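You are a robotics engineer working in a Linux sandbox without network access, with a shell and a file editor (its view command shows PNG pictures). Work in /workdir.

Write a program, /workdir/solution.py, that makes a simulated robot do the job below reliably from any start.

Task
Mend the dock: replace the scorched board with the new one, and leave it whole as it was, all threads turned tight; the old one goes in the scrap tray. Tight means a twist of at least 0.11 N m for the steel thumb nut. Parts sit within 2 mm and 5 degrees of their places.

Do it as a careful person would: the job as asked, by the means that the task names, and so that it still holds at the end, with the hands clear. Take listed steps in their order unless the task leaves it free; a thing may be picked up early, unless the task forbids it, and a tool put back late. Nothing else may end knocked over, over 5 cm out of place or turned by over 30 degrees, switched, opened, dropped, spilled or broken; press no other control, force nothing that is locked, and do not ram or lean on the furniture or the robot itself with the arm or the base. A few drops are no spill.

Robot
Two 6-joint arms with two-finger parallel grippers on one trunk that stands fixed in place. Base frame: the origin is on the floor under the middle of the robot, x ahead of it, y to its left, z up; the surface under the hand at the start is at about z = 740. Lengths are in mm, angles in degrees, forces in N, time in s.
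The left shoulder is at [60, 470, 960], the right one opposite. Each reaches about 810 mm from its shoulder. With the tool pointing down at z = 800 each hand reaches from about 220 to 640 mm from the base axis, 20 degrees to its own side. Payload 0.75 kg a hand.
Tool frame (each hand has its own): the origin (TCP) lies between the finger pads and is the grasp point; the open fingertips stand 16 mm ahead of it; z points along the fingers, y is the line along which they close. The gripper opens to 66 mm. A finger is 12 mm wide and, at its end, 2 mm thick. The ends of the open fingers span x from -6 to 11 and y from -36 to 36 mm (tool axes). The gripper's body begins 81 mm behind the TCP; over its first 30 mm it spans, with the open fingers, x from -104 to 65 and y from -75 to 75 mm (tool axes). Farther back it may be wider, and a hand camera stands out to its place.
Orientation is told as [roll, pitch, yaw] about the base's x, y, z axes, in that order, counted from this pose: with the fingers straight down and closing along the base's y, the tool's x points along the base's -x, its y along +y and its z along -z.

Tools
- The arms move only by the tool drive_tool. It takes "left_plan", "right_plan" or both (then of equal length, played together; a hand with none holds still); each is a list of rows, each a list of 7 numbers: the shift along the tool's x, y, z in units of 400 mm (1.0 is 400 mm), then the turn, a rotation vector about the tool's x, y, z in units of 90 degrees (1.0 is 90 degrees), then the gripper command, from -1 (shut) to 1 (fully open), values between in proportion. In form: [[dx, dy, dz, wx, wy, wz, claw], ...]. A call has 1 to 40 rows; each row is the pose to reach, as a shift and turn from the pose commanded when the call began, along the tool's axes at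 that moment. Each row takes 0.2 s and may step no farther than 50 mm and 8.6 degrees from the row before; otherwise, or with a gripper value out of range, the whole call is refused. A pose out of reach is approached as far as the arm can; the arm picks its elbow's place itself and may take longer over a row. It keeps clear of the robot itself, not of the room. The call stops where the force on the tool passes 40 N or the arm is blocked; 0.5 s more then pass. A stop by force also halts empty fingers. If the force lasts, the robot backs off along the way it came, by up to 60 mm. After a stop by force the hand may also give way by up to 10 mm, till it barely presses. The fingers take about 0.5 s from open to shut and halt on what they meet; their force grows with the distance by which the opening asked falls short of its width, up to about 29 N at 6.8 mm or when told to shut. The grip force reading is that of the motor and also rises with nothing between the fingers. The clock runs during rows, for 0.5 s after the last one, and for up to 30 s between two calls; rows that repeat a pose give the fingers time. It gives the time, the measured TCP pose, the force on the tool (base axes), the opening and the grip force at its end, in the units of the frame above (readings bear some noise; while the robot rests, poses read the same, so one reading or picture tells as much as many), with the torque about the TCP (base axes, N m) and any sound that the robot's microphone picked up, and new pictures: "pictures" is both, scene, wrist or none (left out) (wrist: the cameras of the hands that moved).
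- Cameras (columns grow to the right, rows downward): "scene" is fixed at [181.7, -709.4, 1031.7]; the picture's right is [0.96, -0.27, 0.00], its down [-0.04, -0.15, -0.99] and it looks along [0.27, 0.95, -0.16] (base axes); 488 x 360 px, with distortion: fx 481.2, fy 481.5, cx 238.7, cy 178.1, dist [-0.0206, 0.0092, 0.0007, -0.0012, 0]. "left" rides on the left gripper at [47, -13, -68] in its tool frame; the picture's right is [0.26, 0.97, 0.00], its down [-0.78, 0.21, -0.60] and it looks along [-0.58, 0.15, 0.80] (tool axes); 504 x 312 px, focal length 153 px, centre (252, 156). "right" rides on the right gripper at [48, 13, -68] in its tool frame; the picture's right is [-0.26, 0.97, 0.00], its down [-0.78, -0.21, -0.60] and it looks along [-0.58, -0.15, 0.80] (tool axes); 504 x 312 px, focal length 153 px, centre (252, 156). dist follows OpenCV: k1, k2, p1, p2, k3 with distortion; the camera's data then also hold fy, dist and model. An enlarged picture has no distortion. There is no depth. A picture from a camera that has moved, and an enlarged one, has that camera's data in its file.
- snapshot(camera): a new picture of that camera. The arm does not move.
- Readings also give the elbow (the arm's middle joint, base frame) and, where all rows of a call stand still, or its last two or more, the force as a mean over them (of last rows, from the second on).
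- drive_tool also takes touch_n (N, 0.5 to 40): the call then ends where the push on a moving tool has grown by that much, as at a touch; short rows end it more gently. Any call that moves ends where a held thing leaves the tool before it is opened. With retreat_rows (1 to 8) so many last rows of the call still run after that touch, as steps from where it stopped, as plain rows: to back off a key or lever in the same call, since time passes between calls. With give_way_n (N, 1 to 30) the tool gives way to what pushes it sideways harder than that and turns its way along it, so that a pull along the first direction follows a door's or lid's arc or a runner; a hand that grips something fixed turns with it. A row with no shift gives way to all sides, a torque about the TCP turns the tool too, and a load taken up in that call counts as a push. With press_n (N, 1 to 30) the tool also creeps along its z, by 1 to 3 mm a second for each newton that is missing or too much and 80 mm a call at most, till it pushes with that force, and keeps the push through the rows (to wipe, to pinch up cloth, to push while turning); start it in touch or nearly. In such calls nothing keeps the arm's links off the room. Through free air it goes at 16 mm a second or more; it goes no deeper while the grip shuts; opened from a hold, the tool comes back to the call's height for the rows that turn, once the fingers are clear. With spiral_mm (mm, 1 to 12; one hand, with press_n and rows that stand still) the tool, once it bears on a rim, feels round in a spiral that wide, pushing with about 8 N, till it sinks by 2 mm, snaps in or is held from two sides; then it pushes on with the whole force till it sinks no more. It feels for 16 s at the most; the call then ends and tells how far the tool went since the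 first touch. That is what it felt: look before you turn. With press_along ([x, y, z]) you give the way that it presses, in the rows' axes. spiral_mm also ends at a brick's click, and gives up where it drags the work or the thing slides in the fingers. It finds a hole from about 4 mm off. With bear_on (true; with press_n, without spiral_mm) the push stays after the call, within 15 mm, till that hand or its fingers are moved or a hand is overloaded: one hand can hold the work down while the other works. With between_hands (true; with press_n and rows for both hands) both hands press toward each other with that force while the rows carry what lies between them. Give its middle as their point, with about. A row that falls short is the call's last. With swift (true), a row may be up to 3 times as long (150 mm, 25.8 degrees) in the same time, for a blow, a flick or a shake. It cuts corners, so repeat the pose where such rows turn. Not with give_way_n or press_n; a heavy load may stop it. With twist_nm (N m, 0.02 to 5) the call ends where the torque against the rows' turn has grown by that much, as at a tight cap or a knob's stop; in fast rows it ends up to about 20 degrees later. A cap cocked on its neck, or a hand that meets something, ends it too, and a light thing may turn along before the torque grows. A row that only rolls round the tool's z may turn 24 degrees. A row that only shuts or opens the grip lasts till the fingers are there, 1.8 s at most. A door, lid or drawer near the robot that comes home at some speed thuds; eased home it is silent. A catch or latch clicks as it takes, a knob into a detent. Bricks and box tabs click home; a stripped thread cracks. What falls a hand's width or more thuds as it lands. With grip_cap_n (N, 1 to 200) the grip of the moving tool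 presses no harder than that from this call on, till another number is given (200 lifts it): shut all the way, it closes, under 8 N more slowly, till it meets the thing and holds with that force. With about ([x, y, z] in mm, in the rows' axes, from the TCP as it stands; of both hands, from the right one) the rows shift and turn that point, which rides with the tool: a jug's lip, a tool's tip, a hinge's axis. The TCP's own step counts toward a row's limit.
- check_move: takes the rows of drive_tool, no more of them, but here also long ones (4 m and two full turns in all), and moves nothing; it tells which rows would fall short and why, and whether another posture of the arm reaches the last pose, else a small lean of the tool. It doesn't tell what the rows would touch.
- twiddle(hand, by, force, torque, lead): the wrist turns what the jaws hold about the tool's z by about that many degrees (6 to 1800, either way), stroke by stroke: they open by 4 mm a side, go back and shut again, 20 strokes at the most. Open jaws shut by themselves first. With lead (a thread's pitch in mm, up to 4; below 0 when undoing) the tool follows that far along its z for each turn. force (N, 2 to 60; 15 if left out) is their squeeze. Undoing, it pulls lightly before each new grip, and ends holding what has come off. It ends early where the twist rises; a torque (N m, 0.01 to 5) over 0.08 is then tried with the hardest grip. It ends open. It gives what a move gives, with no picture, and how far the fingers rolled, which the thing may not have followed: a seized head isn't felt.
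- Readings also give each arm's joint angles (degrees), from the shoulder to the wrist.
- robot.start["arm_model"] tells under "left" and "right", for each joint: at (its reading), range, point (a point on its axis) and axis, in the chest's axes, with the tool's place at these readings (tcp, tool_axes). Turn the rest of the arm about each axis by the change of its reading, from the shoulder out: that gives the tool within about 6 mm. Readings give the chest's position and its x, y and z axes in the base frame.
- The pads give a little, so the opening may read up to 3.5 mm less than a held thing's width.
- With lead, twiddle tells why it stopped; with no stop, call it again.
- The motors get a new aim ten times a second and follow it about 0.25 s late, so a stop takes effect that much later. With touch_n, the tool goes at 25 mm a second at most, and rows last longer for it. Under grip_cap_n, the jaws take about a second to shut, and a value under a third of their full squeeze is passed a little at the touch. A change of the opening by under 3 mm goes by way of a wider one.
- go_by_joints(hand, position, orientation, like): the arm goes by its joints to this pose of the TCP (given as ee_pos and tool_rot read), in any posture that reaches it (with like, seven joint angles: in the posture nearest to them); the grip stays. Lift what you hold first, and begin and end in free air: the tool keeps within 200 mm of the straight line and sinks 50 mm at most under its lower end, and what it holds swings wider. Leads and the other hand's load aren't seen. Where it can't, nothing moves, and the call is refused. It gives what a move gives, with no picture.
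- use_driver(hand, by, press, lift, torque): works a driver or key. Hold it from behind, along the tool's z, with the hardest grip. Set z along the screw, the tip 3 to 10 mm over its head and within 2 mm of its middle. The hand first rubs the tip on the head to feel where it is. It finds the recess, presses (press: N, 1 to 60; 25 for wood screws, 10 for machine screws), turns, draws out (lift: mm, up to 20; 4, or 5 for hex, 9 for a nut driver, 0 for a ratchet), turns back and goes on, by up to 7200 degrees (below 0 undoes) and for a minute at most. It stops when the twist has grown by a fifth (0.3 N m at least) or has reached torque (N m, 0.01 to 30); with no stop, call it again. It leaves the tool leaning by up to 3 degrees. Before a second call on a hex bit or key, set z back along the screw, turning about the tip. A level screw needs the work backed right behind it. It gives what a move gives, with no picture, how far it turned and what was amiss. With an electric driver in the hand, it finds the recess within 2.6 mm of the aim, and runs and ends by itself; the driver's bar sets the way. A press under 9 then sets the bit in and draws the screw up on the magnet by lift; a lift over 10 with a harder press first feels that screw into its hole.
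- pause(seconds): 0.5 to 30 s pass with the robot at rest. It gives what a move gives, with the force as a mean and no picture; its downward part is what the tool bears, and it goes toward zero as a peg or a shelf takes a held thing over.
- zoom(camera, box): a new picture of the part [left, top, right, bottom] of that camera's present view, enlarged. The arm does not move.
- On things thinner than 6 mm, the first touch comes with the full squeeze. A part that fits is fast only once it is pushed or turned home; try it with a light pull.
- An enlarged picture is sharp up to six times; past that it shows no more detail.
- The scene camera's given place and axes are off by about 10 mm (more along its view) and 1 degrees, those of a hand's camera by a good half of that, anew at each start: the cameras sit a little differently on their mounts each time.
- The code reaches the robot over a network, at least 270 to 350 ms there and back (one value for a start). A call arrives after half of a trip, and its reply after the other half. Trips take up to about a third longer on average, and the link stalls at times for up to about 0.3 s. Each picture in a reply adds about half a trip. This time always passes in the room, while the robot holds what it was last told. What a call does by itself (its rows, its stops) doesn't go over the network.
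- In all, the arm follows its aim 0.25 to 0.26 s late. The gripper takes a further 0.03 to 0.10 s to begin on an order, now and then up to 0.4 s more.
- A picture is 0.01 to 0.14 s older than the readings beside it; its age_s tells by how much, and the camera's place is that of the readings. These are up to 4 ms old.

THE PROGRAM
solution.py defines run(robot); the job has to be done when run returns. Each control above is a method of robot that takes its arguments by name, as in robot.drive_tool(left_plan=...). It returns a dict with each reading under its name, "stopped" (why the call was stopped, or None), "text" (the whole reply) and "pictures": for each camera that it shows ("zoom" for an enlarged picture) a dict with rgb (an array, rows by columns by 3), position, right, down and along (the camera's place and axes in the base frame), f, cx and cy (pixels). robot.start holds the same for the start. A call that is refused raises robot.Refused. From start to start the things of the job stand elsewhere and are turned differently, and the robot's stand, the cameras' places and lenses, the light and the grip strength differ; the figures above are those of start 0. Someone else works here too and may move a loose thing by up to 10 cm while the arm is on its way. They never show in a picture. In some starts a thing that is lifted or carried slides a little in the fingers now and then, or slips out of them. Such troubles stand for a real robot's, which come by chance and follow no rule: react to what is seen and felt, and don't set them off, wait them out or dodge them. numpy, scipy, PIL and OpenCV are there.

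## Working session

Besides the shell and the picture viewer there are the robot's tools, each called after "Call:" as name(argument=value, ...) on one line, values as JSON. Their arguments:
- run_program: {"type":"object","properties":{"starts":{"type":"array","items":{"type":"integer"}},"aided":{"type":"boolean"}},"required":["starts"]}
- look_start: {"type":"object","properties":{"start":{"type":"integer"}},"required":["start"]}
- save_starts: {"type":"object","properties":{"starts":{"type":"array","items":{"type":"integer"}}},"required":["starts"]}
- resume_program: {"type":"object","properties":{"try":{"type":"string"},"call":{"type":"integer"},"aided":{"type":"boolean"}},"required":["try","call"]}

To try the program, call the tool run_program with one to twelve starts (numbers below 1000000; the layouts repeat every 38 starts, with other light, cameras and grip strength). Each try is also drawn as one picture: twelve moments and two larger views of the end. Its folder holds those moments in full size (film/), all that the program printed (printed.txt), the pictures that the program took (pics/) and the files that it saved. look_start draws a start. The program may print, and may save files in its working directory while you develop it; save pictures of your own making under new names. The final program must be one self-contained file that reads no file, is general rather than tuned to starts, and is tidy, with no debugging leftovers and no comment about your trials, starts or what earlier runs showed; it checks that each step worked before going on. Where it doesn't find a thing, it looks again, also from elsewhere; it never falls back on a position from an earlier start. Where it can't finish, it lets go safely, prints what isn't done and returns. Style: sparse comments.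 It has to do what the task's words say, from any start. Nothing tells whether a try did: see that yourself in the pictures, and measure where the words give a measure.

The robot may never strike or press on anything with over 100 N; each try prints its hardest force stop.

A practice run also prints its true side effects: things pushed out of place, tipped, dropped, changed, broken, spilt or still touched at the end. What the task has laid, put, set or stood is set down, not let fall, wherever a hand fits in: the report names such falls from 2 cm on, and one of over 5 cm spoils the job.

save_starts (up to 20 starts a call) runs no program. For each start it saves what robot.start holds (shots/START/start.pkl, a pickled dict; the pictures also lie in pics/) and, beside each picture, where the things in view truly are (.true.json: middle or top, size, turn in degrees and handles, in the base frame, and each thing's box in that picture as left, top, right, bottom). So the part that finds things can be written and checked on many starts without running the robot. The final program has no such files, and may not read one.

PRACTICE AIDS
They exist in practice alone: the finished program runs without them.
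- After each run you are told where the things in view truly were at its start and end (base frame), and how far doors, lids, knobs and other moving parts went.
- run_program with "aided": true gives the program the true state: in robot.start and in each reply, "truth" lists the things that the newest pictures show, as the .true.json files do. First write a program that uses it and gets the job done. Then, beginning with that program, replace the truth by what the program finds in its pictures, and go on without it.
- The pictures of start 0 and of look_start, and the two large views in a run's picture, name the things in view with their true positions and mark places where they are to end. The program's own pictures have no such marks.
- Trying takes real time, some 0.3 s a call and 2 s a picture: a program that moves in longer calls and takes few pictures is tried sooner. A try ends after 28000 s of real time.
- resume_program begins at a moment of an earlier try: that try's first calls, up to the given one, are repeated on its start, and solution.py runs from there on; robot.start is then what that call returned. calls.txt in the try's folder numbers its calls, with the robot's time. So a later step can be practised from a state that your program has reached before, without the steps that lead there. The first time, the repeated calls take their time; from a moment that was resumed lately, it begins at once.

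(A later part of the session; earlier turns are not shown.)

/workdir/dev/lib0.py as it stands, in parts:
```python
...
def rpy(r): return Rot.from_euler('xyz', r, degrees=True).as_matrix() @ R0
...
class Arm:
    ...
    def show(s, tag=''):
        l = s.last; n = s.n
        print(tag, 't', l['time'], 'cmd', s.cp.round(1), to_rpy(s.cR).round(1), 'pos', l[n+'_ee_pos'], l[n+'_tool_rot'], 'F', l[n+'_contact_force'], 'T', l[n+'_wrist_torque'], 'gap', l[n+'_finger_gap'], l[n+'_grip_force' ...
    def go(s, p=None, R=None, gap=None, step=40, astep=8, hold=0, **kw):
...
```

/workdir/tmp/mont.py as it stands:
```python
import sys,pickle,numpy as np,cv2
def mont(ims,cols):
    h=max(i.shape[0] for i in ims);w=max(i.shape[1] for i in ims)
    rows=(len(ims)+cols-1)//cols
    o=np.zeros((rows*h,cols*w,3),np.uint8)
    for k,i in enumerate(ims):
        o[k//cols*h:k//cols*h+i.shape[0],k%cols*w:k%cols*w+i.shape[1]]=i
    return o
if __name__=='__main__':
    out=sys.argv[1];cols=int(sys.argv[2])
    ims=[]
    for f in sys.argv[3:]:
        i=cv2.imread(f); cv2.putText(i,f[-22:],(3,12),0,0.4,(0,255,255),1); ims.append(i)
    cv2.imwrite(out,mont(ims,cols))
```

```bash
cd /workdir; cat runs/004_start2/printed.txt | cut -c1-400 | head -50; ls runs/004_start2 runs/004_start2/*/; cat runs/004_start2/calls.txt | cut -c1-200
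```

```text
[{'name': 'new board', 'centre': [284.0, -54.0, 748.0], 'size': [82.0, 42.0, 15.0], 'yaw': -167.0, 'tilt': 0, 'foot_top_z': [740.0, 755.0]}, {'name': 'dock cover', 'centre': [430.0, 45.0, 768.0], 'size': [130.0, 56.0, 33.0], 'yaw': -90.0, 'tilt': 0, 'foot_top_z': [752.0, 785.0]}, {'name': 'steel thumb nut', 'centre': [430.0, 100.0, 784.0], 'size': [15.0, 15.0, 11.0], 'yaw': -90.0, 'tilt': 0, 'foot
['Refused', 'start']
1.88 times; it has an f, cx and cy of its own {'position': array([ 152.9, -771.1, 1088.6]), 'right': array([ 0.9275, -0.3738,  0.    ]), 'down': array([-0.0831, -0.2061, -0.975 ]), 'along': array([ 0.3645,  0.9043, -0.2222]), 'f': 905.1, 'cx': 9.5, 'cy': 148.0, 'age_s': 0.051, 'rgb': (360, 488, 3)}
4.78 times; it has an f, cx and cy of its own {'position': array([ 152.9, -771.1, 1088.6]), 'right': array([ 0.9275, -0.3738,  0.    ]), 'down': array([-0.0831, -0.2061, -0.975 ]), 'along': array([ 0.3645,  0.9043, -0.2222]), 'f': 2300.6, 'cx': -289.8, 'cy': 302.7, 'age_s': 0.029, 'rgb': (360, 488, 3)}
4.77 times; it has an f, cx and cy of its own {'position': array([ 152.9, -771.1, 1088.6]), 'right': array([ 0.9275, -0.3738,  0.    ]), 'down': array([-0.0831, -0.2061, -0.975 ]), 'along': array([ 0.3645,  0.9043, -0.2222]), 'f': 2295.4, 'cx': -712.1, 'cy': 231.0, 'age_s': 0.044, 'rgb': (360, 488, 3)}
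4.37 times; it has an f, cx and cy of its own {'position': array([ 152.9, -771.1, 1088.6]), 'right': array([ 0.9275, -0.3738,  0.    ]), 'down': array([-0.0831, -0.2061, -0.975 ]), 'along': array([ 0.3645,  0.9043, -0.2222]), 'f': 2103.9, 'cx': -156.5, 'cy': 13.8, 'age_s': 0.049, 'rgb': (360, 488, 3)}
5.14 times; it has an f, cx and cy of its own {'position': array([ 152.9, -771.1, 1088.6]), 'right': array([ 0.9275, -0.3738,  0.    ]), 'down': array([-0.0831, -0.2061, -0.975 ]), 'along': array([ 0.3645,  0.9043, -0.2222]), 'f': 2471.0, 'cx': 391.3, 'cy': -189.5, 'age_s': 0.038, 'rgb': (360, 488, 3)}
5.97 times; it has an f, cx and cy of its own {'position': array([ 152.9, -771.1, 1088.6]), 'right': array([ 0.9275, -0.3738,  0.    ]), 'down': array([-0.0831, -0.2061, -0.975 ]), 'along': array([ 0.3645,  0.9043, -0.2222]), 'f': 2872.5, 'cx': 803.7, 'cy': -500.5, 'age_s': 0.03, 'rgb': (360, 488, 3)}
go t 4.7 cmd [450.  45. 880.] [0. 0. 0.] pos [386.4, 4.8, 941.7] [-0.2, 0.2, -0.2] F [-4.0, -5.8, -1.4] T [0.16, -0.04, 0.0] gap 66.0 0.2 q [55.5, 58.2, 0.0, 17.4, 0.1, 104.6, 55.6] None
time: 4.7
left_ee_pos: [363.7, 205.4, 1053.3]
left_tool_rot: [0.5, 0.7, -0.1]
left_contact_force: [0.2, 0.3, -0.9]
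left_wrist_torque: [0.03, -0.06, -0.03]
left_finger_gap: 66.0
left_grip_force: 0.0
left_joint angles: [41.0, 9.0, 0.0, 79.8, 0.1, 92.1, 40.9]
left_elbow: [140.1, 400.2, 1247.0]
right_ee_pos: [386.4, 4.8, 941.7]
right_tool_rot: [-0.2, 0.2, -0.2]
right_contact_force: [-4.0, -5.8, -1.4]
right_wrist_torque: [0.16, -0.04, 0.0]
right_finger_gap: 66.0
right_grip_force: 0.2
right_joint angles: [55.5, 58.2, 0.0, 17.4, 0.1, 104.6, 55.6]
right_elbow: [222.0, -233.9, 1066.9]
right hand out of reach, approached as far as the arm can: row 5 (row 5: the arm is stretched; short by 19.0 mm and 0.0 degrees)
right joints allow a turn about the tool's z of: [120.0, -230.0]
chest position: [0.0, -0.0, 960.1]
chest axes: [[1.0, 0.0, 0.0], [0.0, 1.0, 0.0], [0.0, 0.0, 1.0]]
2.00 times; it has an f, cx and cy of its own {'position': array([ 339. ,   17.8, 1009.6]), 'right': array([ 0.2599,  0.9657, -0.0044]), 'down': array([ 0.7775, -0.2065,  0.594 ]), 'along': array([ 0.5727, -0.1578, -0.8044]), 'f': 305.3, 'cx': 252.0, 'cy': 312.0, 'age_s': 0.053, 'rgb': (312, 504, 3)}
go t 6.6 cmd [440.  45. 830.] [0. 0. 0.] pos [376.8, 3.1, 877.3] [-1.3, 0.9, 0.0] F [7.4, 11.8, -0.1] T [-0.05, 0.09, 0.04] gap 66.0 0.0 q [56.2, 52.9, 0.0, 40.2, 0.1, 88.5, 56.1] None
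2.00 times; it has an f, cx and cy of its own {'position': array([329.6,  16.7, 944.6]), 'right': array([ 0.2564,  0.9662, -0.0283]), 'down': array([ 0.7866, -0.1915,  0.5871]), 'along': array([ 0.5618, -0.1728, -0.809 ]), 'f': 305.3, 'cx': 252.0, 'cy': 312.0, 'age_s': 0.053, 'rgb': (312, 504, 3)}
go t 8.5 cmd [430.  -5. 810.] [0. 0. 0.] pos [369.3, -47.6, 859.5] [-1.2, 0.9, -0.2] F [4.9, 7.4, -1.6] T [-0.05, 0.05, 0.02] gap 66.0 0.0 q [53.7, 41.1, 0.0, 66.0, 0.1, 74.5, 53.9] None
2.00 times; it has an f, cx and cy of its own {'position': array([322.5, -34.1, 926.7]), 'right': array([ 0.2599,  0.9653, -0.0262]), 'down': array([ 0.7857, -0.1956,  0.5869]), 'along': array([ 0.5613, -0.173 , -0.8092]), 'f': 305.3, 'cx': 252.0, 'cy': 232.0, 'age_s': 0.034, 'rgb': (312, 504, 3)}
go t 10.5 cmd [430.  -5. 880.] [0. 0. 0.] pos [369.1, -47.3, 925.2] [-1.5, 1.2, -0.1] F [0.3, 0.6, -2.7] T [0.07, -0.09, -0.02] gap 66.0 0.1 q [53.8, 38.1, 0.0, 58.4, 0.1, 85.3, 53.8] None
go t 12.2 cmd [300. -54. 880.] [0. 0. 0.] pos [240.7, -95.1, 937.7] [-0.8, 0.4, 0.2] F [3.3, 6.3, -0.4] T [-0.09, 0.08, -0.01] gap 66.0 0.0 q [64.2, 15.1, 0.0, 93.8, 0.1, 72.1, 64.0] None
go t 13.4 cmd [300. -54. 800.] [0. 0. 0.] pos [240.8, -95.5, 869.7] [0.4, -0.2, 0.0] F [0.5, 1.5, 1.4] T [-0.09, 0.04, 0.02] gap 66.0 0.0 q [64.3, 19.6, 0.0, 101.1, 0.0, 58.9, 64.2] None
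2.00 times; it has an f, cx and cy of its own {'position': array([192.6, -83.2, 935.8]), 'right': array([0.2568, 0.9665, 0.0061]), 'down': array([ 0.7739, -0.2093,  0.5978]), 'along': array([ 0.5789, -0.1488, -0.8017]), 'f': 305.3, 'cx': 252.0, 'cy': 312.0, 'age_s': 0.031, 'rgb': (312, 504, 3)}
go t 15.7 cmd [300. -54. 800.] [0. 0. 0.] pos [240.4, -95.5, 867.7] [0.3, -0.2, 0.0] F [-0.1, -0.9, 2.6] T [-0.17, 0.06, -0.01] gap 29.9 0.0 q [64.3, 19.8, 0.0, 101.3, 0.0, 58.6, 64.2] None
go t 17.5 cmd [300. -54. 800.] [0. 0. 0.] pos [240.3, -95.7, 867.5] [0.3, -0.2, 0.0] F [0.0, -0.2, 1.0] T [0.01, -0.02, 0.05] gap 0.0 18.0 q [64.3, 19.8, 0.0, 101.3, 0.0, 58.6, 64.2] None
runs/004_start2:
calls.txt
film
film.png
pics
printed.txt
solution.py
z.pkl

runs/004_start2/film/:
00_0s.png
01_0s.png
02_5s.png
03_5s.png
04_5s.png
05_8s.png
06_8s.png
07_14s.png
08_14s.png
09_14s.png
10_18s.png
11_18s.png

runs/004_start2/pics/:
000_left.json
000_left.png
000_right.json
000_right.png
000_scene.json
000_scene.png
001_zoom.json
001_zoom.png
002_zoom.json
002_zoom.png
003_zoom.json
003_zoom.png
004_zoom.json
004_zoom.png
005_zoom.json
005_zoom.png
006_zoom.json
006_zoom.png
007_right.json
007_right.png
007_scene.json
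007_scene.png
008_zoom.json
008_zoom.png
009_right.json
009_right.png
010_zoom.json
010_zoom.png
011_right.json
011_right.png
011_scene.json
011_scene.png
012_zoom.json
012_zoom.png
015_right.json
015_right.png
016_zoom.json
016_zoom.png
018_right.json
018_right.png
019_right.json
019_right.png
1 0.2 s zoom
2 0.7 s zoom
3 1.1 s zoom
4 1.6 s zoom
5 2.0 s zoom
6 2.5 s zoom
7 4.7 s drive_tool
8 5.3 s zoom
9 6.6 s drive_tool
10 7.1 s zoom
11 8.5 s drive_tool
12 9.0 s zoom
13 10.5 s drive_tool
14 12.2 s drive_tool
15 13.4 s drive_tool
16 13.9 s zoom
17 15.7 s drive_tool
18 17.5 s drive_tool
```

```bash
cd /workdir; d=runs/004_start2/pics; python3 tmp/mont.py tmp/a.png 3 $d/00[1-6]_zoom.png $d/008_zoom.png $d/010_zoom.png $d/012_zoom.png $d/016_zoom.png $d/018_right.png $d/019_right.png
```

```text
(no output)
```

View /workdir/tmp/a.png

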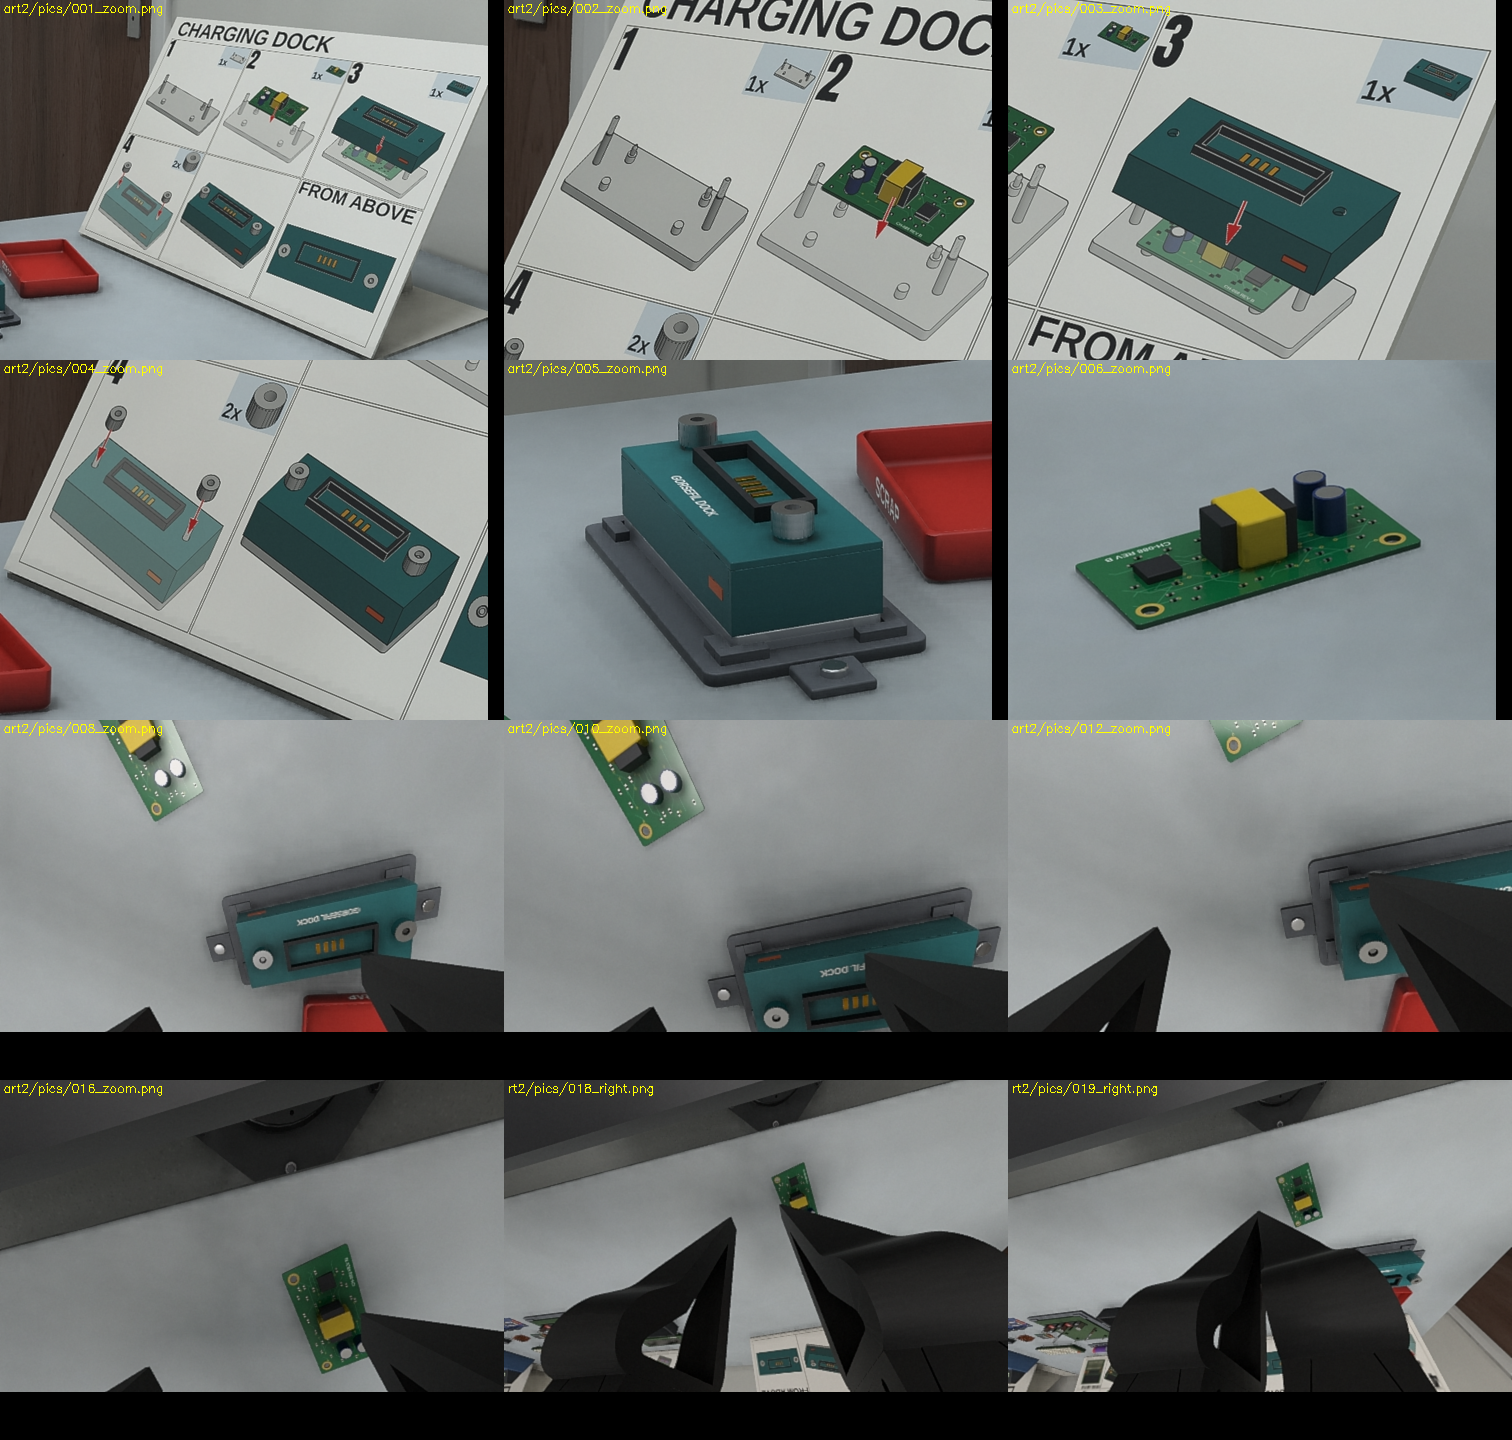

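```bash
cd /workdir; python3 - <<'E'
import pickle,numpy as np
from scipy.spatial.transform import Rotation as Rot
R0=np.diag([-1.,1,-1])
for s in range(0,38,4):
    d=pickle.load(open(f'shots/{s}/start.pkl','rb'))
    for n in ('left','right'):
        p=d['pictures'][n];R=Rot.from_euler('xyz',d[n+'_tool_rot'],degrees=True).as_matrix()@R0
        print(s,n,p['f'],p['cx'],p['cy'],p['rgb'].shape,(R.T@(p['position']-d[n+'_ee_pos'])).round(2),(R.T@p['right']).round(4),(R.T@p['along']).round(4), p.get('dist'))
E
cat dev/lib0.py > solution.py; cat >> solution.py <<'E'
def proj(p,X):
    d=np.array(X)-p['position']; z=d@p['along']
    return np.array([p['cx']+p['f']*(d@p['right'])/z,p['cy']+p['f']*(d@p['down'])/z])
def run(robot):
    P=[]
    a=Arm(robot,'left')
    def z(c,u,v,k):
        W,H=(488,360) if c=='scene' else (504,312)
        w,h=W/k/2,H/k/2
        u=np.clip(u,w,W-w);v=np.clip(v,h,H-h)
        r=robot.zoom(camera=c,box=[float(u-w),float(v-h),float(u+w),float(v+h)]); p=r['pictures']['zoom']; p['cam']=c; p['read']={k:v for k,v in a.last.items() if k!='pictures'}; P.append(p); print(r['text'],list(r.keys()))
    def at(X,k):
        R=a.R; m=M
        cam=dict(position=a.p+R@m[0],right=R@m[1],down=R@m[2],along=R@m[3],f=152.6,cx=252,cy=156)
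        z('left',*proj(cam,X),k)
    p=robot.start['pictures']['left']
    M=[a.R.T@(p['position']-a.p),a.R.T@p['right'],a.R.T@p['down'],a.R.T@p['along']]
    D=np.array([380,145,775])
    for pos,r in [([420,145,870],[0,0,0]),([430,145,825],[0,0,0]),([380,70,825],[0,0,-90]),([330,145,825],[0,0,-179]),([420,110,825],[0,0,-45]),([420,190,825],[0,0,45]),([380,220,825],[0,0,90])]:
        a.go(pos,rpy(r),hold=3)
        at(D,1.6)
    a.go([420,145,900],rpy([0,0,0]),hold=3)
    for g in (66,40,20,0):
        a.go(gap=g,hold=3)
        z('left',252,156,3)
        if g in(66,0): z('scene',*proj(robot.start['pictures']['scene'],a.p+[0,0,30]),3)
    a.go([420,145,900],rpy([0,0,-80]),hold=3,gap=66)
    z('scene',*proj(robot.start['pictures']['scene'],a.p+[0,0,30]),3)
    a.go([380,145,850],rpy([0,0,0]),hold=3)
    for k in range(3): 
        a.last=robot.pause(seconds=1); a.show('pause')
    for ax in range(3):
        for sg in (1,-1):
            for k in range(7):
                a.go(a.cp+np.eye(3)[ax]*sg*1.5)
    pickle.dump(P,open('z.pkl','wb'))
E
```

```text
0 left 152.6 252.0 156.0 (312, 504, 3) [ 46.48 -13.07 -67.45] [ 0.2568  0.9664 -0.    ] [-0.5749  0.1528  0.8038] None
0 right 152.6 252.0 156.0 (312, 504, 3) [ 47.67  12.85 -67.08] [-2.557e-01  9.668e-01  5.000e-04] [-0.5758 -0.1527  0.8033] None
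4 left 152.6 252.0 156.0 (312, 504, 3) [ 46.59 -11.89 -67.62] [2.560e-01 9.667e-01 8.000e-04] [-0.5767  0.152   0.8027] None
4 right 152.6 252.0 156.0 (312, 504, 3) [ 47.74  12.31 -67.48] [-2.566e-01  9.665e-01 -2.000e-04] [-0.577  -0.1531  0.8023] None
8 left 152.6 252.0 156.0 (312, 504, 3) [ 48.48 -12.23 -67.49] [ 2.565e-01  9.665e-01 -2.000e-04] [-0.5765  0.153   0.8027] None
8 right 152.6 252.0 156.0 (312, 504, 3) [ 47.26  12.36 -66.94] [-2.554e-01  9.668e-01  7.000e-04] [-0.5768 -0.1531  0.8025] None
12 left 152.6 252.0 156.0 (312, 504, 3) [ 48.19 -11.5  -67.4 ] [2.546e-01 9.671e-01 5.000e-04] [-0.5772  0.1516  0.8024] None
12 right 152.6 252.0 156.0 (312, 504, 3) [ 47.62  12.41 -67.37] [-2.563e-01  9.665e-01  2.000e-04] [-0.5761 -0.1529  0.8029] None
16 left 152.6 252.0 156.0 (312, 504, 3) [ 47.33 -11.23 -67.81] [2.563e-01 9.667e-01 5.000e-04] [-0.5776  0.1527  0.8019] None
16 right 152.6 252.0 156.0 (312, 504, 3) [ 47.48  12.49 -67.35] [-2.560e-01  9.667e-01 -1.000e-04] [-0.5766 -0.1526  0.8027] None
20 left 152.6 252.0 156.0 (312, 504, 3) [ 48.7  -13.36 -67.38] [2.548e-01 9.670e-01 7.000e-04] [-0.5774  0.1516  0.8023] None
20 right 152.6 252.0 156.0 (312, 504, 3) [ 47.54  12.95 -66.95] [-0.2558  0.9667  0.001 ] [-0.5761 -0.1532  0.8029] None
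24 left 152.6 252.0 156.0 (312, 504, 3) [ 46.33 -12.12 -67.32] [ 0.2536  0.9672 -0.0013] [-0.5763  0.1522  0.8029] None
24 right 152.6 252.0 156.0 (312, 504, 3) [ 47.69  12.49 -67.07] [-2.571e-01  9.664e-01 -5.000e-04] [-0.5756 -0.1526  0.8033] None
28 left 152.6 252.0 156.0 (312, 504, 3) [ 46.07 -12.37 -67.33] [ 0.2579  0.9661 -0.001 ] [-0.5752  0.1545  0.8034] None
28 right 152.6 252.0 156.0 (312, 504, 3) [ 47.71  12.61 -66.97] [-2.551e-01  9.669e-01 -6.000e-04] [-0.5768 -0.1516  0.8028] None
32 left 152.6 252.0 156.0 (312, 504, 3) [ 49.   -11.92 -66.99] [2.556e-01 9.668e-01 4.000e-04] [-0.5764  0.152   0.8029] None
32 right 152.6 252.0 156.0 (312, 504, 3) [ 47.24  12.39 -67.31] [-2.570e-01  9.664e-01 -4.000e-04] [-0.5756 -0.1528  0.8033] None
36 left 152.6 252.0 156.0 (312, 504, 3) [ 45.97 -12.77 -67.44] [ 2.542e-01  9.672e-01 -2.000e-04] [-0.5774  0.1519  0.8022] None
36 right 152.6 252.0 156.0 (312, 504, 3) [ 47.92  12.41 -67.26] [-2.580e-01  9.661e-01 -9.000e-04] [-0.5763 -0.1532  0.8028] None
```

Call:
run_program(starts=[24])

```text
start 24: the program ran to its end; ended at 96 s after 73 calls; force stops 0; side effects: none; picture: runs/005_start24/film.png
truly, at the start (base frame, mm): new board middle [309.0, 288.0, 748.0], turned -7.0 degrees; dock cover middle [380.0, 145.0, 768.0], turned -90.0 degrees; steel thumb nut middle [380.0, 200.0, 784.0], turned -90.0 degrees; steel thumb nut middle [380.0, 95.0, 784.0], turned -90.0 degrees; scrap tray top [485.0, 299.0, 744.0], turned -89.0 degrees; dock base middle [380.0, 145.0, 766.0], turned -90.0 degrees; scrap tray middle [485.0, 299.0, 750.0], turned -89.0 degrees; dock leaflet middle [694.0, 32.0, 873.0], turned -102.0 degrees
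truly, at the end (base frame, mm): new board middle [309.0, 288.0, 748.0], turned -7.0 degrees; dock cover middle [380.0, 145.0, 768.0], turned -90.0 degrees; steel thumb nut middle [380.0, 200.0, 784.0], turned -90.0 degrees; steel thumb nut middle [380.0, 95.0, 784.0], turned -90.0 degrees; scrap tray top [485.0, 299.0, 744.0], turned -89.0 degrees; dock base middle [380.0, 145.0, 766.0], turned -90.0 degrees; scrap tray middle [485.0, 299.0, 750.0], turned -89.0 degrees; dock leaflet middle [694.0, 32.0, 873.0], turned -102.0 degrees
2, 33.7, 0.0, 81.7, 0.1, 65.1, 85.9] None
go t 82.8 cmd [380. 145. 853.] [0. 0. 0.] pos [389.3, 114.3, 848.2] [0.7, 0.1, 38.8] F [-3.1, 3.4, -0.9] T [-0.08, -0.08, -0.01] gap 65.6 0.1 q [47.2, 33.7, 0.0, 81.6, 0.1, 65.4, 85.9] None
go t 83.9 cmd [380.  145.  854.5] [0. 0. 0.] pos [389.2, 114.4, 848.3] [0.8, 0.1, 38.8] F [-1.4, 2.6, -0.7] T [-0.08, -0.09, -0.02] gap 65.6 0.0 q [47.2, 33.7, 0.0, 81.6, 0.1, 65.5, 85.9] None
go t 84.9 cmd [380. 145. 856.] [0. 0. 0.] pos [388.8, 114.4, 849.1] [1.0, 0.2, 38.9] F [-1.9, 2.5, -1.0] T [-0.1, -0.09, -0.03] gap 65.6 0.1 q [47.2, 33.7, 0.0, 81.4, 0.1, 65.8, 85.9] None
go t 86.0 cmd [380.  145.  857.5] [0. 0. 0.] pos [388.4, 114.8, 849.4] [1.1, 0.2, 38.8] F [-1.0, 2.0, -1.7] T [-0.11, -0.11, -0.05] gap 65.6 0.1 q [47.2, 33.7, 0.0, 81.4, 0.1, 66.1, 85.9] None
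go t 87.1 cmd [380. 145. 859.] [0. 0. 0.] pos [388.7, 114.7, 850.2] [1.2, 0.2, 38.8] F [-1.6, 2.6, -2.2] T [-0.12, -0.09, -0.01] gap 65.6 0.1 q [47.2, 33.7, 0.0, 81.2, 0.1, 66.3, 85.9] None
go t 88.2 cmd [380.  145.  860.5] [0. 0. 0.] pos [388.9, 114.4, 851.7] [1.2, 0.2, 38.8] F [-1.3, 1.3, -1.4] T [-0.08, -0.1, 0.03] gap 65.6 0.0 q [47.2, 33.7, 0.0, 80.9, 0.1, 66.6, 85.9] None
go t 89.3 cmd [380. 145. 859.] [0. 0. 0.] pos [389.1, 114.2, 852.0] [1.2, 0.2, 38.8] F [-1.5, 1.5, -0.4] T [-0.03, 0.01, -0.01] gap 65.6 0.1 q [47.2, 33.7, 0.0, 80.9, 0.1, 66.7, 85.9] None
go t 90.3 cmd [380.  145.  857.5] [0. 0. 0.] pos [389.3, 114.0, 852.2] [1.1, 0.2, 38.8] F [0.0, 1.9, -0.1] T [0.12, 0.1, 0.0] gap 65.6 0.2 q [47.2, 33.7, 0.0, 80.8, 0.1, 66.6, 85.9] None
go t 91.4 cmd [380. 145. 856.] [0. 0. 0.] pos [390.3, 112.8, 852.4] [0.7, 0.1, 38.8] F [1.1, -1.7, 0.5] T [0.1, 0.13, 0.01] gap 65.6 0.1 q [47.2, 33.7, 0.0, 80.8, 0.1, 66.2, 85.9] None
go t 92.4 cmd [380.  145.  854.5] [0. 0. 0.] pos [390.6, 112.5, 852.3] [0.5, 0.1, 38.8] F [1.8, -1.8, 2.0] T [0.14, 0.09, -0.01] gap 65.6 0.0 q [47.2, 33.7, 0.0, 80.8, 0.1, 66.0, 85.9] None
go t 93.6 cmd [380. 145. 853.] [0. 0. 0.] pos [391.0, 112.1, 851.6] [0.3, 0.1, 38.8] F [2.4, -2.2, 1.4] T [0.09, 0.1, -0.01] gap 65.6 0.1 q [47.2, 33.7, 0.0, 81.0, 0.1, 65.7, 85.9] None
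go t 94.7 cmd [380.  145.  851.5] [0. 0. 0.] pos [390.6, 112.5, 850.5] [0.3, 0.1, 38.8] F [1.5, -0.9, 1.4] T [0.06, 0.06, 0.01] gap 65.6 0.1 q [47.2, 33.7, 0.0, 81.2, 0.1, 65.4, 85.9] None
go t 95.8 cmd [380. 145. 850.] [0. 0. 0.] pos [391.0, 112.1, 850.2] [0.1, 0.1, 38.9] F [0.8, -0.5, 1.7] T [0.09, 0.1, -0.01] gap 65.6 0.1 q [47.2, 33.7, 0.0, 81.3, 0.1, 65.2, 85.9] None
```

```bash
cd /workdir; d=runs/005_start24; grep -v times $d/printed.txt | cut -c1-260 | head -46; grep times $d/printed.txt | head -1;  python3 tmp/mont.py tmp/a.png 3 $d/pics/*zoom.png
```

```text
go t 3.3 cmd [420. 145. 870.] [0. 0. 0.] pos [419.8, 146.2, 865.6] [0.5, 0.0, -0.2] F [-5.3, 3.3, 0.1] T [-0.14, -0.06, -0.01] gap 66.0 0.0 q [42.1, 31.9, 0.0, 81.1, -0.3, 67.3, 42.0] None
go t 5.8 cmd [430. 145. 825.] [0. 0. 0.] pos [430.0, 145.6, 824.9] [0.3, -0.2, 0.1] F [-0.3, 0.1, 2.6] T [0.07, 0.14, 0.06] gap 66.0 0.0 q [41.4, 36.7, 0.0, 81.1, -0.4, 62.3, 41.6] None
go t 9.6 cmd [380.  70. 825.] [  0.   0. -90.] pos [385.2, 80.9, 822.1] [0.3, 0.6, -82.0] F [0.3, 0.3, 0.9] T [0.07, 0.12, 0.04] gap 66.0 0.1 q [50.3, 40.0, 0.0, 75.7, -0.7, 64.8, -31.4] None
go t 11.3 cmd [330. 145. 825.] [   0.    0. -179.] pos [385.3, 80.8, 821.9] [0.3, 0.6, -84.2] F [0.7, -0.2, 0.8] T [-0.07, 0.0, 0.04] gap 66.0 0.1 q [50.3, 40.0, 0.0, 75.7, -0.7, 64.8, -33.6] None
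go t 16.7 cmd [420. 110. 825.] [  0.   0. -45.] pos [410.2, 175.0, 814.9] [1.5, -0.3, 49.1] F [5.0, -4.3, -1.6] T [0.1, 0.09, -0.04] gap 66.0 0.0 q [40.3, 32.8, 0.0, 90.6, -0.4, 58.1, 89.5] None
go t 20.3 cmd [420. 190. 825.] [ 0.  0. 45.] pos [342.4, 172.0, 817.3] [-0.1, -1.3, 128.2] F [3.9, -3.7, -2.7] T [0.06, 0.0, -0.02] gap 66.0 0.1 q [46.7, 25.3, 0.0, 103.7, -0.3, 52.2, 175.0] None
go t 21.9 cmd [380. 220. 825.] [ 0.  0. 90.] pos [341.8, 171.5, 817.4] [0.1, -1.3, 128.9] F [3.5, -4.5, -3.2] T [0.05, 0.04, -0.07] gap 66.0 0.0 q [46.7, 25.3, 0.0, 103.8, 0.1, 52.2, 175.5] None
go t 26.3 cmd [420. 145. 900.] [0. 0. 0.] pos [418.8, 138.0, 898.8] [0.4, 0.3, 39.0] F [-4.6, 4.7, -0.3] T [-0.08, -0.11, -0.01] gap 66.0 0.1 q [42.7, 30.6, 0.0, 76.8, 0.3, 73.1, 81.5] None
go t 28.0 cmd [420. 145. 900.] [0. 0. 0.] pos [419.0, 137.9, 898.9] [0.4, 0.3, 39.0] F [-4.5, 3.3, 0.2] T [-0.08, -0.1, 0.0] gap 66.0 0.0 q [42.7, 30.6, 0.0, 76.7, 0.3, 73.1, 81.5] None
go t 30.9 cmd [420. 145. 900.] [0. 0. 0.] pos [418.9, 138.0, 899.1] [0.6, 0.3, 39.0] F [-4.9, 4.9, -0.6] T [-0.1, -0.14, -0.01] gap 40.0 0.0 q [42.7, 30.7, 0.0, 76.5, 0.3, 73.4, 81.5] None
go t 33.4 cmd [420. 145. 900.] [0. 0. 0.] pos [419.7, 137.3, 899.3] [0.3, 0.3, 39.0] F [0.3, 0.0, 1.1] T [0.07, 0.09, 0.01] gap 20.0 0.0 q [42.7, 30.7, 0.0, 76.5, 0.3, 73.2, 81.5] None
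go t 35.9 cmd [420. 145. 900.] [0. 0. 0.] pos [419.5, 137.6, 899.4] [0.5, 0.3, 39.0] F [-4.8, 3.7, -0.7] T [-0.11, -0.08, 0.02] gap 0.0 25.7 q [42.7, 30.8, 0.0, 76.3, 0.3, 73.4, 81.5] None
go t 40.6 cmd [420. 145. 900.] [  0.   0. -80.] pos [420.3, 136.9, 898.6] [-0.2, 0.5, -40.5] F [-2.8, 2.6, 0.0] T [-0.08, -0.1, 0.03] gap 65.6 0.0 q [42.6, 31.1, 0.0, 76.0, 0.2, 73.5, 2.1] None
go t 44.9 cmd [380. 145. 850.] [0. 0. 0.] pos [392.6, 113.1, 852.1] [0.0, 0.1, 38.9] F [0.0, 0.4, 2.6] T [0.1, 0.11, 0.01] gap 65.6 0.1 q [47.0, 33.5, 0.0, 81.1, 0.2, 65.4, 85.7] None
pause t 46.8 cmd [380. 145. 850.] [0. 0. 0.] pos [392.4, 113.2, 851.6] [0.1, 0.1, 38.9] F [-0.4, 0.1, 1.2] T [0.08, 0.1, -0.01] gap 65.6 0.2 q [47.0, 33.6, 0.0, 81.2, 0.2, 65.3, 85.7] None
pause t 48.6 cmd [380. 145. 850.] [0. 0. 0.] pos [392.3, 113.1, 851.2] [0.1, 0.1, 38.9] F [-0.5, -0.1, 1.4] T [0.04, 0.04, -0.01] gap 65.6 0.1 q [47.0, 33.6, 0.0, 81.2, 0.2, 65.3, 85.7] None
pause t 50.5 cmd [380. 145. 850.] [0. 0. 0.] pos [392.1, 113.2, 850.8] [0.2, 0.1, 38.9] F [-0.3, 0.2, 2.1] T [0.05, 0.07, 0.01] gap 65.6 0.1 q [47.0, 33.6, 0.0, 81.2, 0.2, 65.3, 85.7] None
go t 51.6 cmd [381.5 145.  850. ] [0. 0. 0.] pos [391.9, 113.4, 850.7] [0.2, 0.1, 38.9] F [-1.3, 1.1, 1.2] T [0.03, 0.06, -0.01] gap 65.6 0.1 q [47.0, 33.6, 0.0, 81.3, 0.2, 65.3, 85.8] None
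go t 52.8 cmd [383. 145. 850.] [0. 0. 0.] pos [391.8, 113.5, 850.6] [0.2, 0.1, 38.9] F [-2.1, 2.2, 0.9] T [-0.03, 0.03, 0.01] gap 65.6 0.1 q [47.0, 33.6, 0.0, 81.3, 0.2, 65.3, 85.8] None
go t 53.9 cmd [384.5 145.  850. ] [0. 0. 0.] pos [391.9, 113.5, 850.5] [0.2, 0.1, 38.9] F [-0.7, 0.1, 1.2] T [0.01, 0.05, -0.02] gap 65.6 0.1 q [47.0, 33.7, 0.0, 81.3, 0.2, 65.3, 85.7] None
go t 54.9 cmd [386. 145. 850.] [0. 0. 0.] pos [393.7, 115.3, 850.5] [0.2, 0.1, 38.9] F [-1.9, 2.0, 1.6] T [0.01, 0.0, 0.02] gap 65.6 0.0 q [46.7, 33.7, 0.0, 81.3, 0.2, 65.3, 85.5] None
go t 56.0 cmd [387.5 145.  850. ] [0. 0. 0.] pos [394.9, 116.4, 850.2] [0.2, 0.1, 38.9] F [-4.3, 3.6, -0.7] T [-0.11, -0.08, 0.0] gap 65.6 0.1 q [46.5, 33.7, 0.0, 81.3, 0.2, 65.3, 85.3] None
go t 57.0 cmd [389. 145. 850.] [0. 0. 0.] pos [395.8, 117.0, 850.2] [0.2, 0.1, 38.9] F [-2.4, 2.2, 0.9] T [-0.03, -0.03, 0.0] gap 65.6 0.1 q [46.4, 33.7, 0.0, 81.2, 0.2, 65.3, 85.1] None
go t 58.2 cmd [390.5 145.  850. ] [0. 0. 0.] pos [396.8, 117.9, 850.3] [0.3, 0.1, 38.8] F [0.5, 0.5, 0.4] T [0.0, 0.03, 0.0] gap 65.6 0.1 q [46.2, 33.7, 0.0, 81.2, 0.2, 65.3, 84.9] None
go t 59.2 cmd [389. 145. 850.] [0. 0. 0.] pos [396.9, 117.9, 850.2] [0.3, 0.1, 38.8] F [-2.2, 1.6, 0.4] T [-0.05, -0.02, 0.02] gap 65.6 0.1 q [46.2, 33.7, 0.0, 81.2, 0.2, 65.3, 84.9] None
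go t 60.3 cmd [387.5 145.  850. ] [0. 0. 0.] pos [396.9, 117.9, 850.2] [0.3, 0.1, 38.9] F [-3.7, 4.2, 1.4] T [-0.06, -0.07, 0.01] gap 65.6 0.1 q [46.2, 33.8, 0.0, 81.2, 0.2, 65.3, 84.9] None
go t 61.4 cmd [386. 145. 850.] [0. 0. 0.] pos [395.9, 117.0, 849.4] [0.3, 0.1, 38.9] F [-2.5, 2.7, 0.3] T [0.02, 0.02, 0.0] gap 65.6 0.2 q [46.4, 33.8, 0.0, 81.2, 0.2, 65.3, 85.1] None
go t 62.5 cmd [384.5 145.  850. ] [0. 0. 0.] pos [394.4, 115.3, 849.2] [0.3, 0.1, 38.9] F [-0.9, 1.5, 0.6] T [0.02, 0.03, -0.01] gap 65.6 0.0 q [46.6, 33.8, 0.0, 81.2, 0.2, 65.3, 85.4] None
go t 63.5 cmd [383. 145. 850.] [0. 0. 0.] pos [394.1, 115.0, 849.1] [0.3, 0.1, 38.9] F [-1.0, 0.4, 0.2] T [0.03, 0.03, -0.02] gap 65.6 0.0 q [46.7, 33.9, 0.0, 81.2, 0.2, 65.3, 85.5] None
go t 64.6 cmd [381.5 145.  850. ] [0. 0. 0.] pos [392.2, 113.7, 848.9] [0.3, 0.1, 38.9] F [-1.4, 2.1, 0.2] T [0.03, 0.04, -0.01] gap 65.6 0.0 q [47.0, 33.9, 0.0, 81.2, 0.2, 65.3, 85.7] None
go t 65.7 cmd [380. 145. 850.] [0. 0. 0.] pos [391.3, 112.5, 849.1] [0.4, 0.1, 38.9] F [-0.3, -1.2, 1.3] T [-0.03, 0.02, 0.01] gap 65.6 0.0 q [47.1, 33.9, 0.0, 81.2, 0.2, 65.3, 85.9] None
go t 66.7 cmd [380.  146.5 850. ] [0. 0. 0.] pos [390.9, 112.8, 848.6] [0.4, 0.1, 38.9] F [1.9, -2.5, 1.2] T [0.09, 0.09, -0.01] gap 65.6 0.0 q [47.1, 33.9, 0.0, 81.2, 0.2, 65.3, 85.9] None
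go t 67.8 cmd [380. 148. 850.] [0. 0. 0.] pos [388.9, 115.0, 845.7] [0.8, 0.2, 38.9] F [2.5, -2.7, 0.0] T [0.12, 0.13, 0.01] gap 65.6 0.1 q [47.1, 33.9, 0.0, 81.9, 0.2, 65.0, 85.9] None
go t 68.9 cmd [380.  149.5 850. ] [0. 0. 0.] pos [387.2, 116.9, 842.2] [1.0, 0.2, 38.9] F [3.7, -4.6, -0.8] T [0.1, 0.11, -0.01] gap 65.6 0.1 q [47.1, 33.9, 0.0, 82.6, 0.2, 64.5, 85.9] None
go t 69.9 cmd [380. 151. 850.] [0. 0. 0.] pos [386.5, 117.6, 840.8] [1.2, 0.2, 38.9] F [4.4, -5.1, -1.1] T [0.17, 0.13, -0.01] gap 65.6 0.1 q [47.1, 33.9, 0.0, 83.0, 0.2, 64.3, 85.9] None
go t 70.9 cmd [380.  152.5 850. ] [0. 0. 0.] pos [385.5, 118.4, 839.9] [1.3, 0.2, 38.9] F [4.4, -4.2, -0.8] T [0.08, 0.14, -0.01] gap 65.6 0.1 q [47.2, 33.9, 0.0, 83.2, 0.2, 64.3, 85.9] None
go t 72.0 cmd [380. 154. 850.] [0. 0. 0.] pos [384.2, 119.9, 838.0] [1.6, 0.2, 38.9] F [5.1, -5.4, -0.8] T [0.11, 0.13, 0.04] gap 65.6 0.0 q [47.2, 33.8, 0.0, 83.7, 0.2, 64.1, 85.9] None
go t 73.0 cmd [380.  155.5 850. ] [0. 0. 0.] pos [382.4, 121.5, 837.7] [1.6, 0.2, 38.9] F [5.8, -5.9, -1.4] T [0.11, 0.11, -0.02] gap 65.6 0.1 q [47.2, 33.5, 0.0, 84.4, 0.2, 63.8, 85.9] None
go t 74.1 cmd [380. 154. 850.] [0. 0. 0.] pos [382.4, 121.5, 837.8] [1.6, 0.2, 38.9] F [2.6, -2.9, -2.6] T [0.0, -0.01, 0.02] gap 65.6 0.1 q [47.2, 33.5, 0.0, 84.4, 0.2, 63.8, 85.9] None
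go t 75.2 cmd [380.  152.5 850. ] [0. 0. 0.] pos [382.5, 121.5, 838.1] [1.6, 0.2, 38.9] F [-1.5, 0.0, -2.8] T [-0.1, -0.13, -0.01] gap 65.6 0.1 q [47.2, 33.4, 0.0, 84.4, 0.2, 63.8, 85.9] None
go t 76.3 cmd [380. 151. 850.] [0. 0. 0.] pos [384.1, 119.8, 840.5] [1.3, 0.2, 38.9] F [-1.8, 1.3, -1.6] T [-0.14, -0.08, 0.03] gap 65.6 0.1 q [47.2, 33.4, 0.0, 83.9, 0.2, 64.0, 85.9] None
go t 77.4 cmd [380.  149.5 850. ] [0. 0. 0.] pos [385.1, 118.8, 842.0] [1.0, 0.2, 38.9] F [-1.7, 3.0, -1.2] T [-0.12, -0.14, -0.02] gap 65.6 0.0 q [47.2, 33.4, 0.0, 83.6, 0.2, 64.1, 85.9] None
go t 78.5 cmd [380. 148. 850.] [0. 0. 0.] pos [386.5, 117.1, 844.6] [0.8, 0.1, 38.9] F [-2.8, 3.6, -0.4] T [-0.05, -0.07, 0.0] gap 65.6 0.0 q [47.2, 33.4, 0.0, 83.1, 0.2, 64.4, 85.9] None
go t 79.6 cmd [380.  146.5 850. ] [0. 0. 0.] pos [388.1, 115.6, 846.9] [0.5, 0.1, 38.9] F [-3.9, 3.7, 0.8] T [-0.1, -0.07, 0.01] gap 65.6 0.0 q [47.2, 33.4, 0.0, 82.5, 0.2, 64.6, 85.9] None
go t 80.7 cmd [380. 145. 850.] [0. 0. 0.] pos [389.8, 113.7, 847.7] [0.4, 0.1, 38.9] F [-3.3, 4.5, 1.2] T [-0.12, -0.05, -0.03] gap 65.6 0.0 q [47.2, 33.7, 0.0, 81.8, 0.2, 64.8, 85.9] None
go t 81.8 cmd [380.  145.  851.5] [0. 0. 0.] pos [389.7, 113.7, 848.2] [0.5, 0.1, 38.8] F [-4.2, 3.3, -0.4] T [-0.17, -0.1, -0.03] gap 65.6 0.1 q [47.2, 33.7, 0.0, 81.7, 0.1, 65.1, 85.9] None
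1.60 times; it has an f, cx and cy of its own ['stopped', 'text', '1.60 times; it has an f, cx and cy of its own', 'pictures']
```

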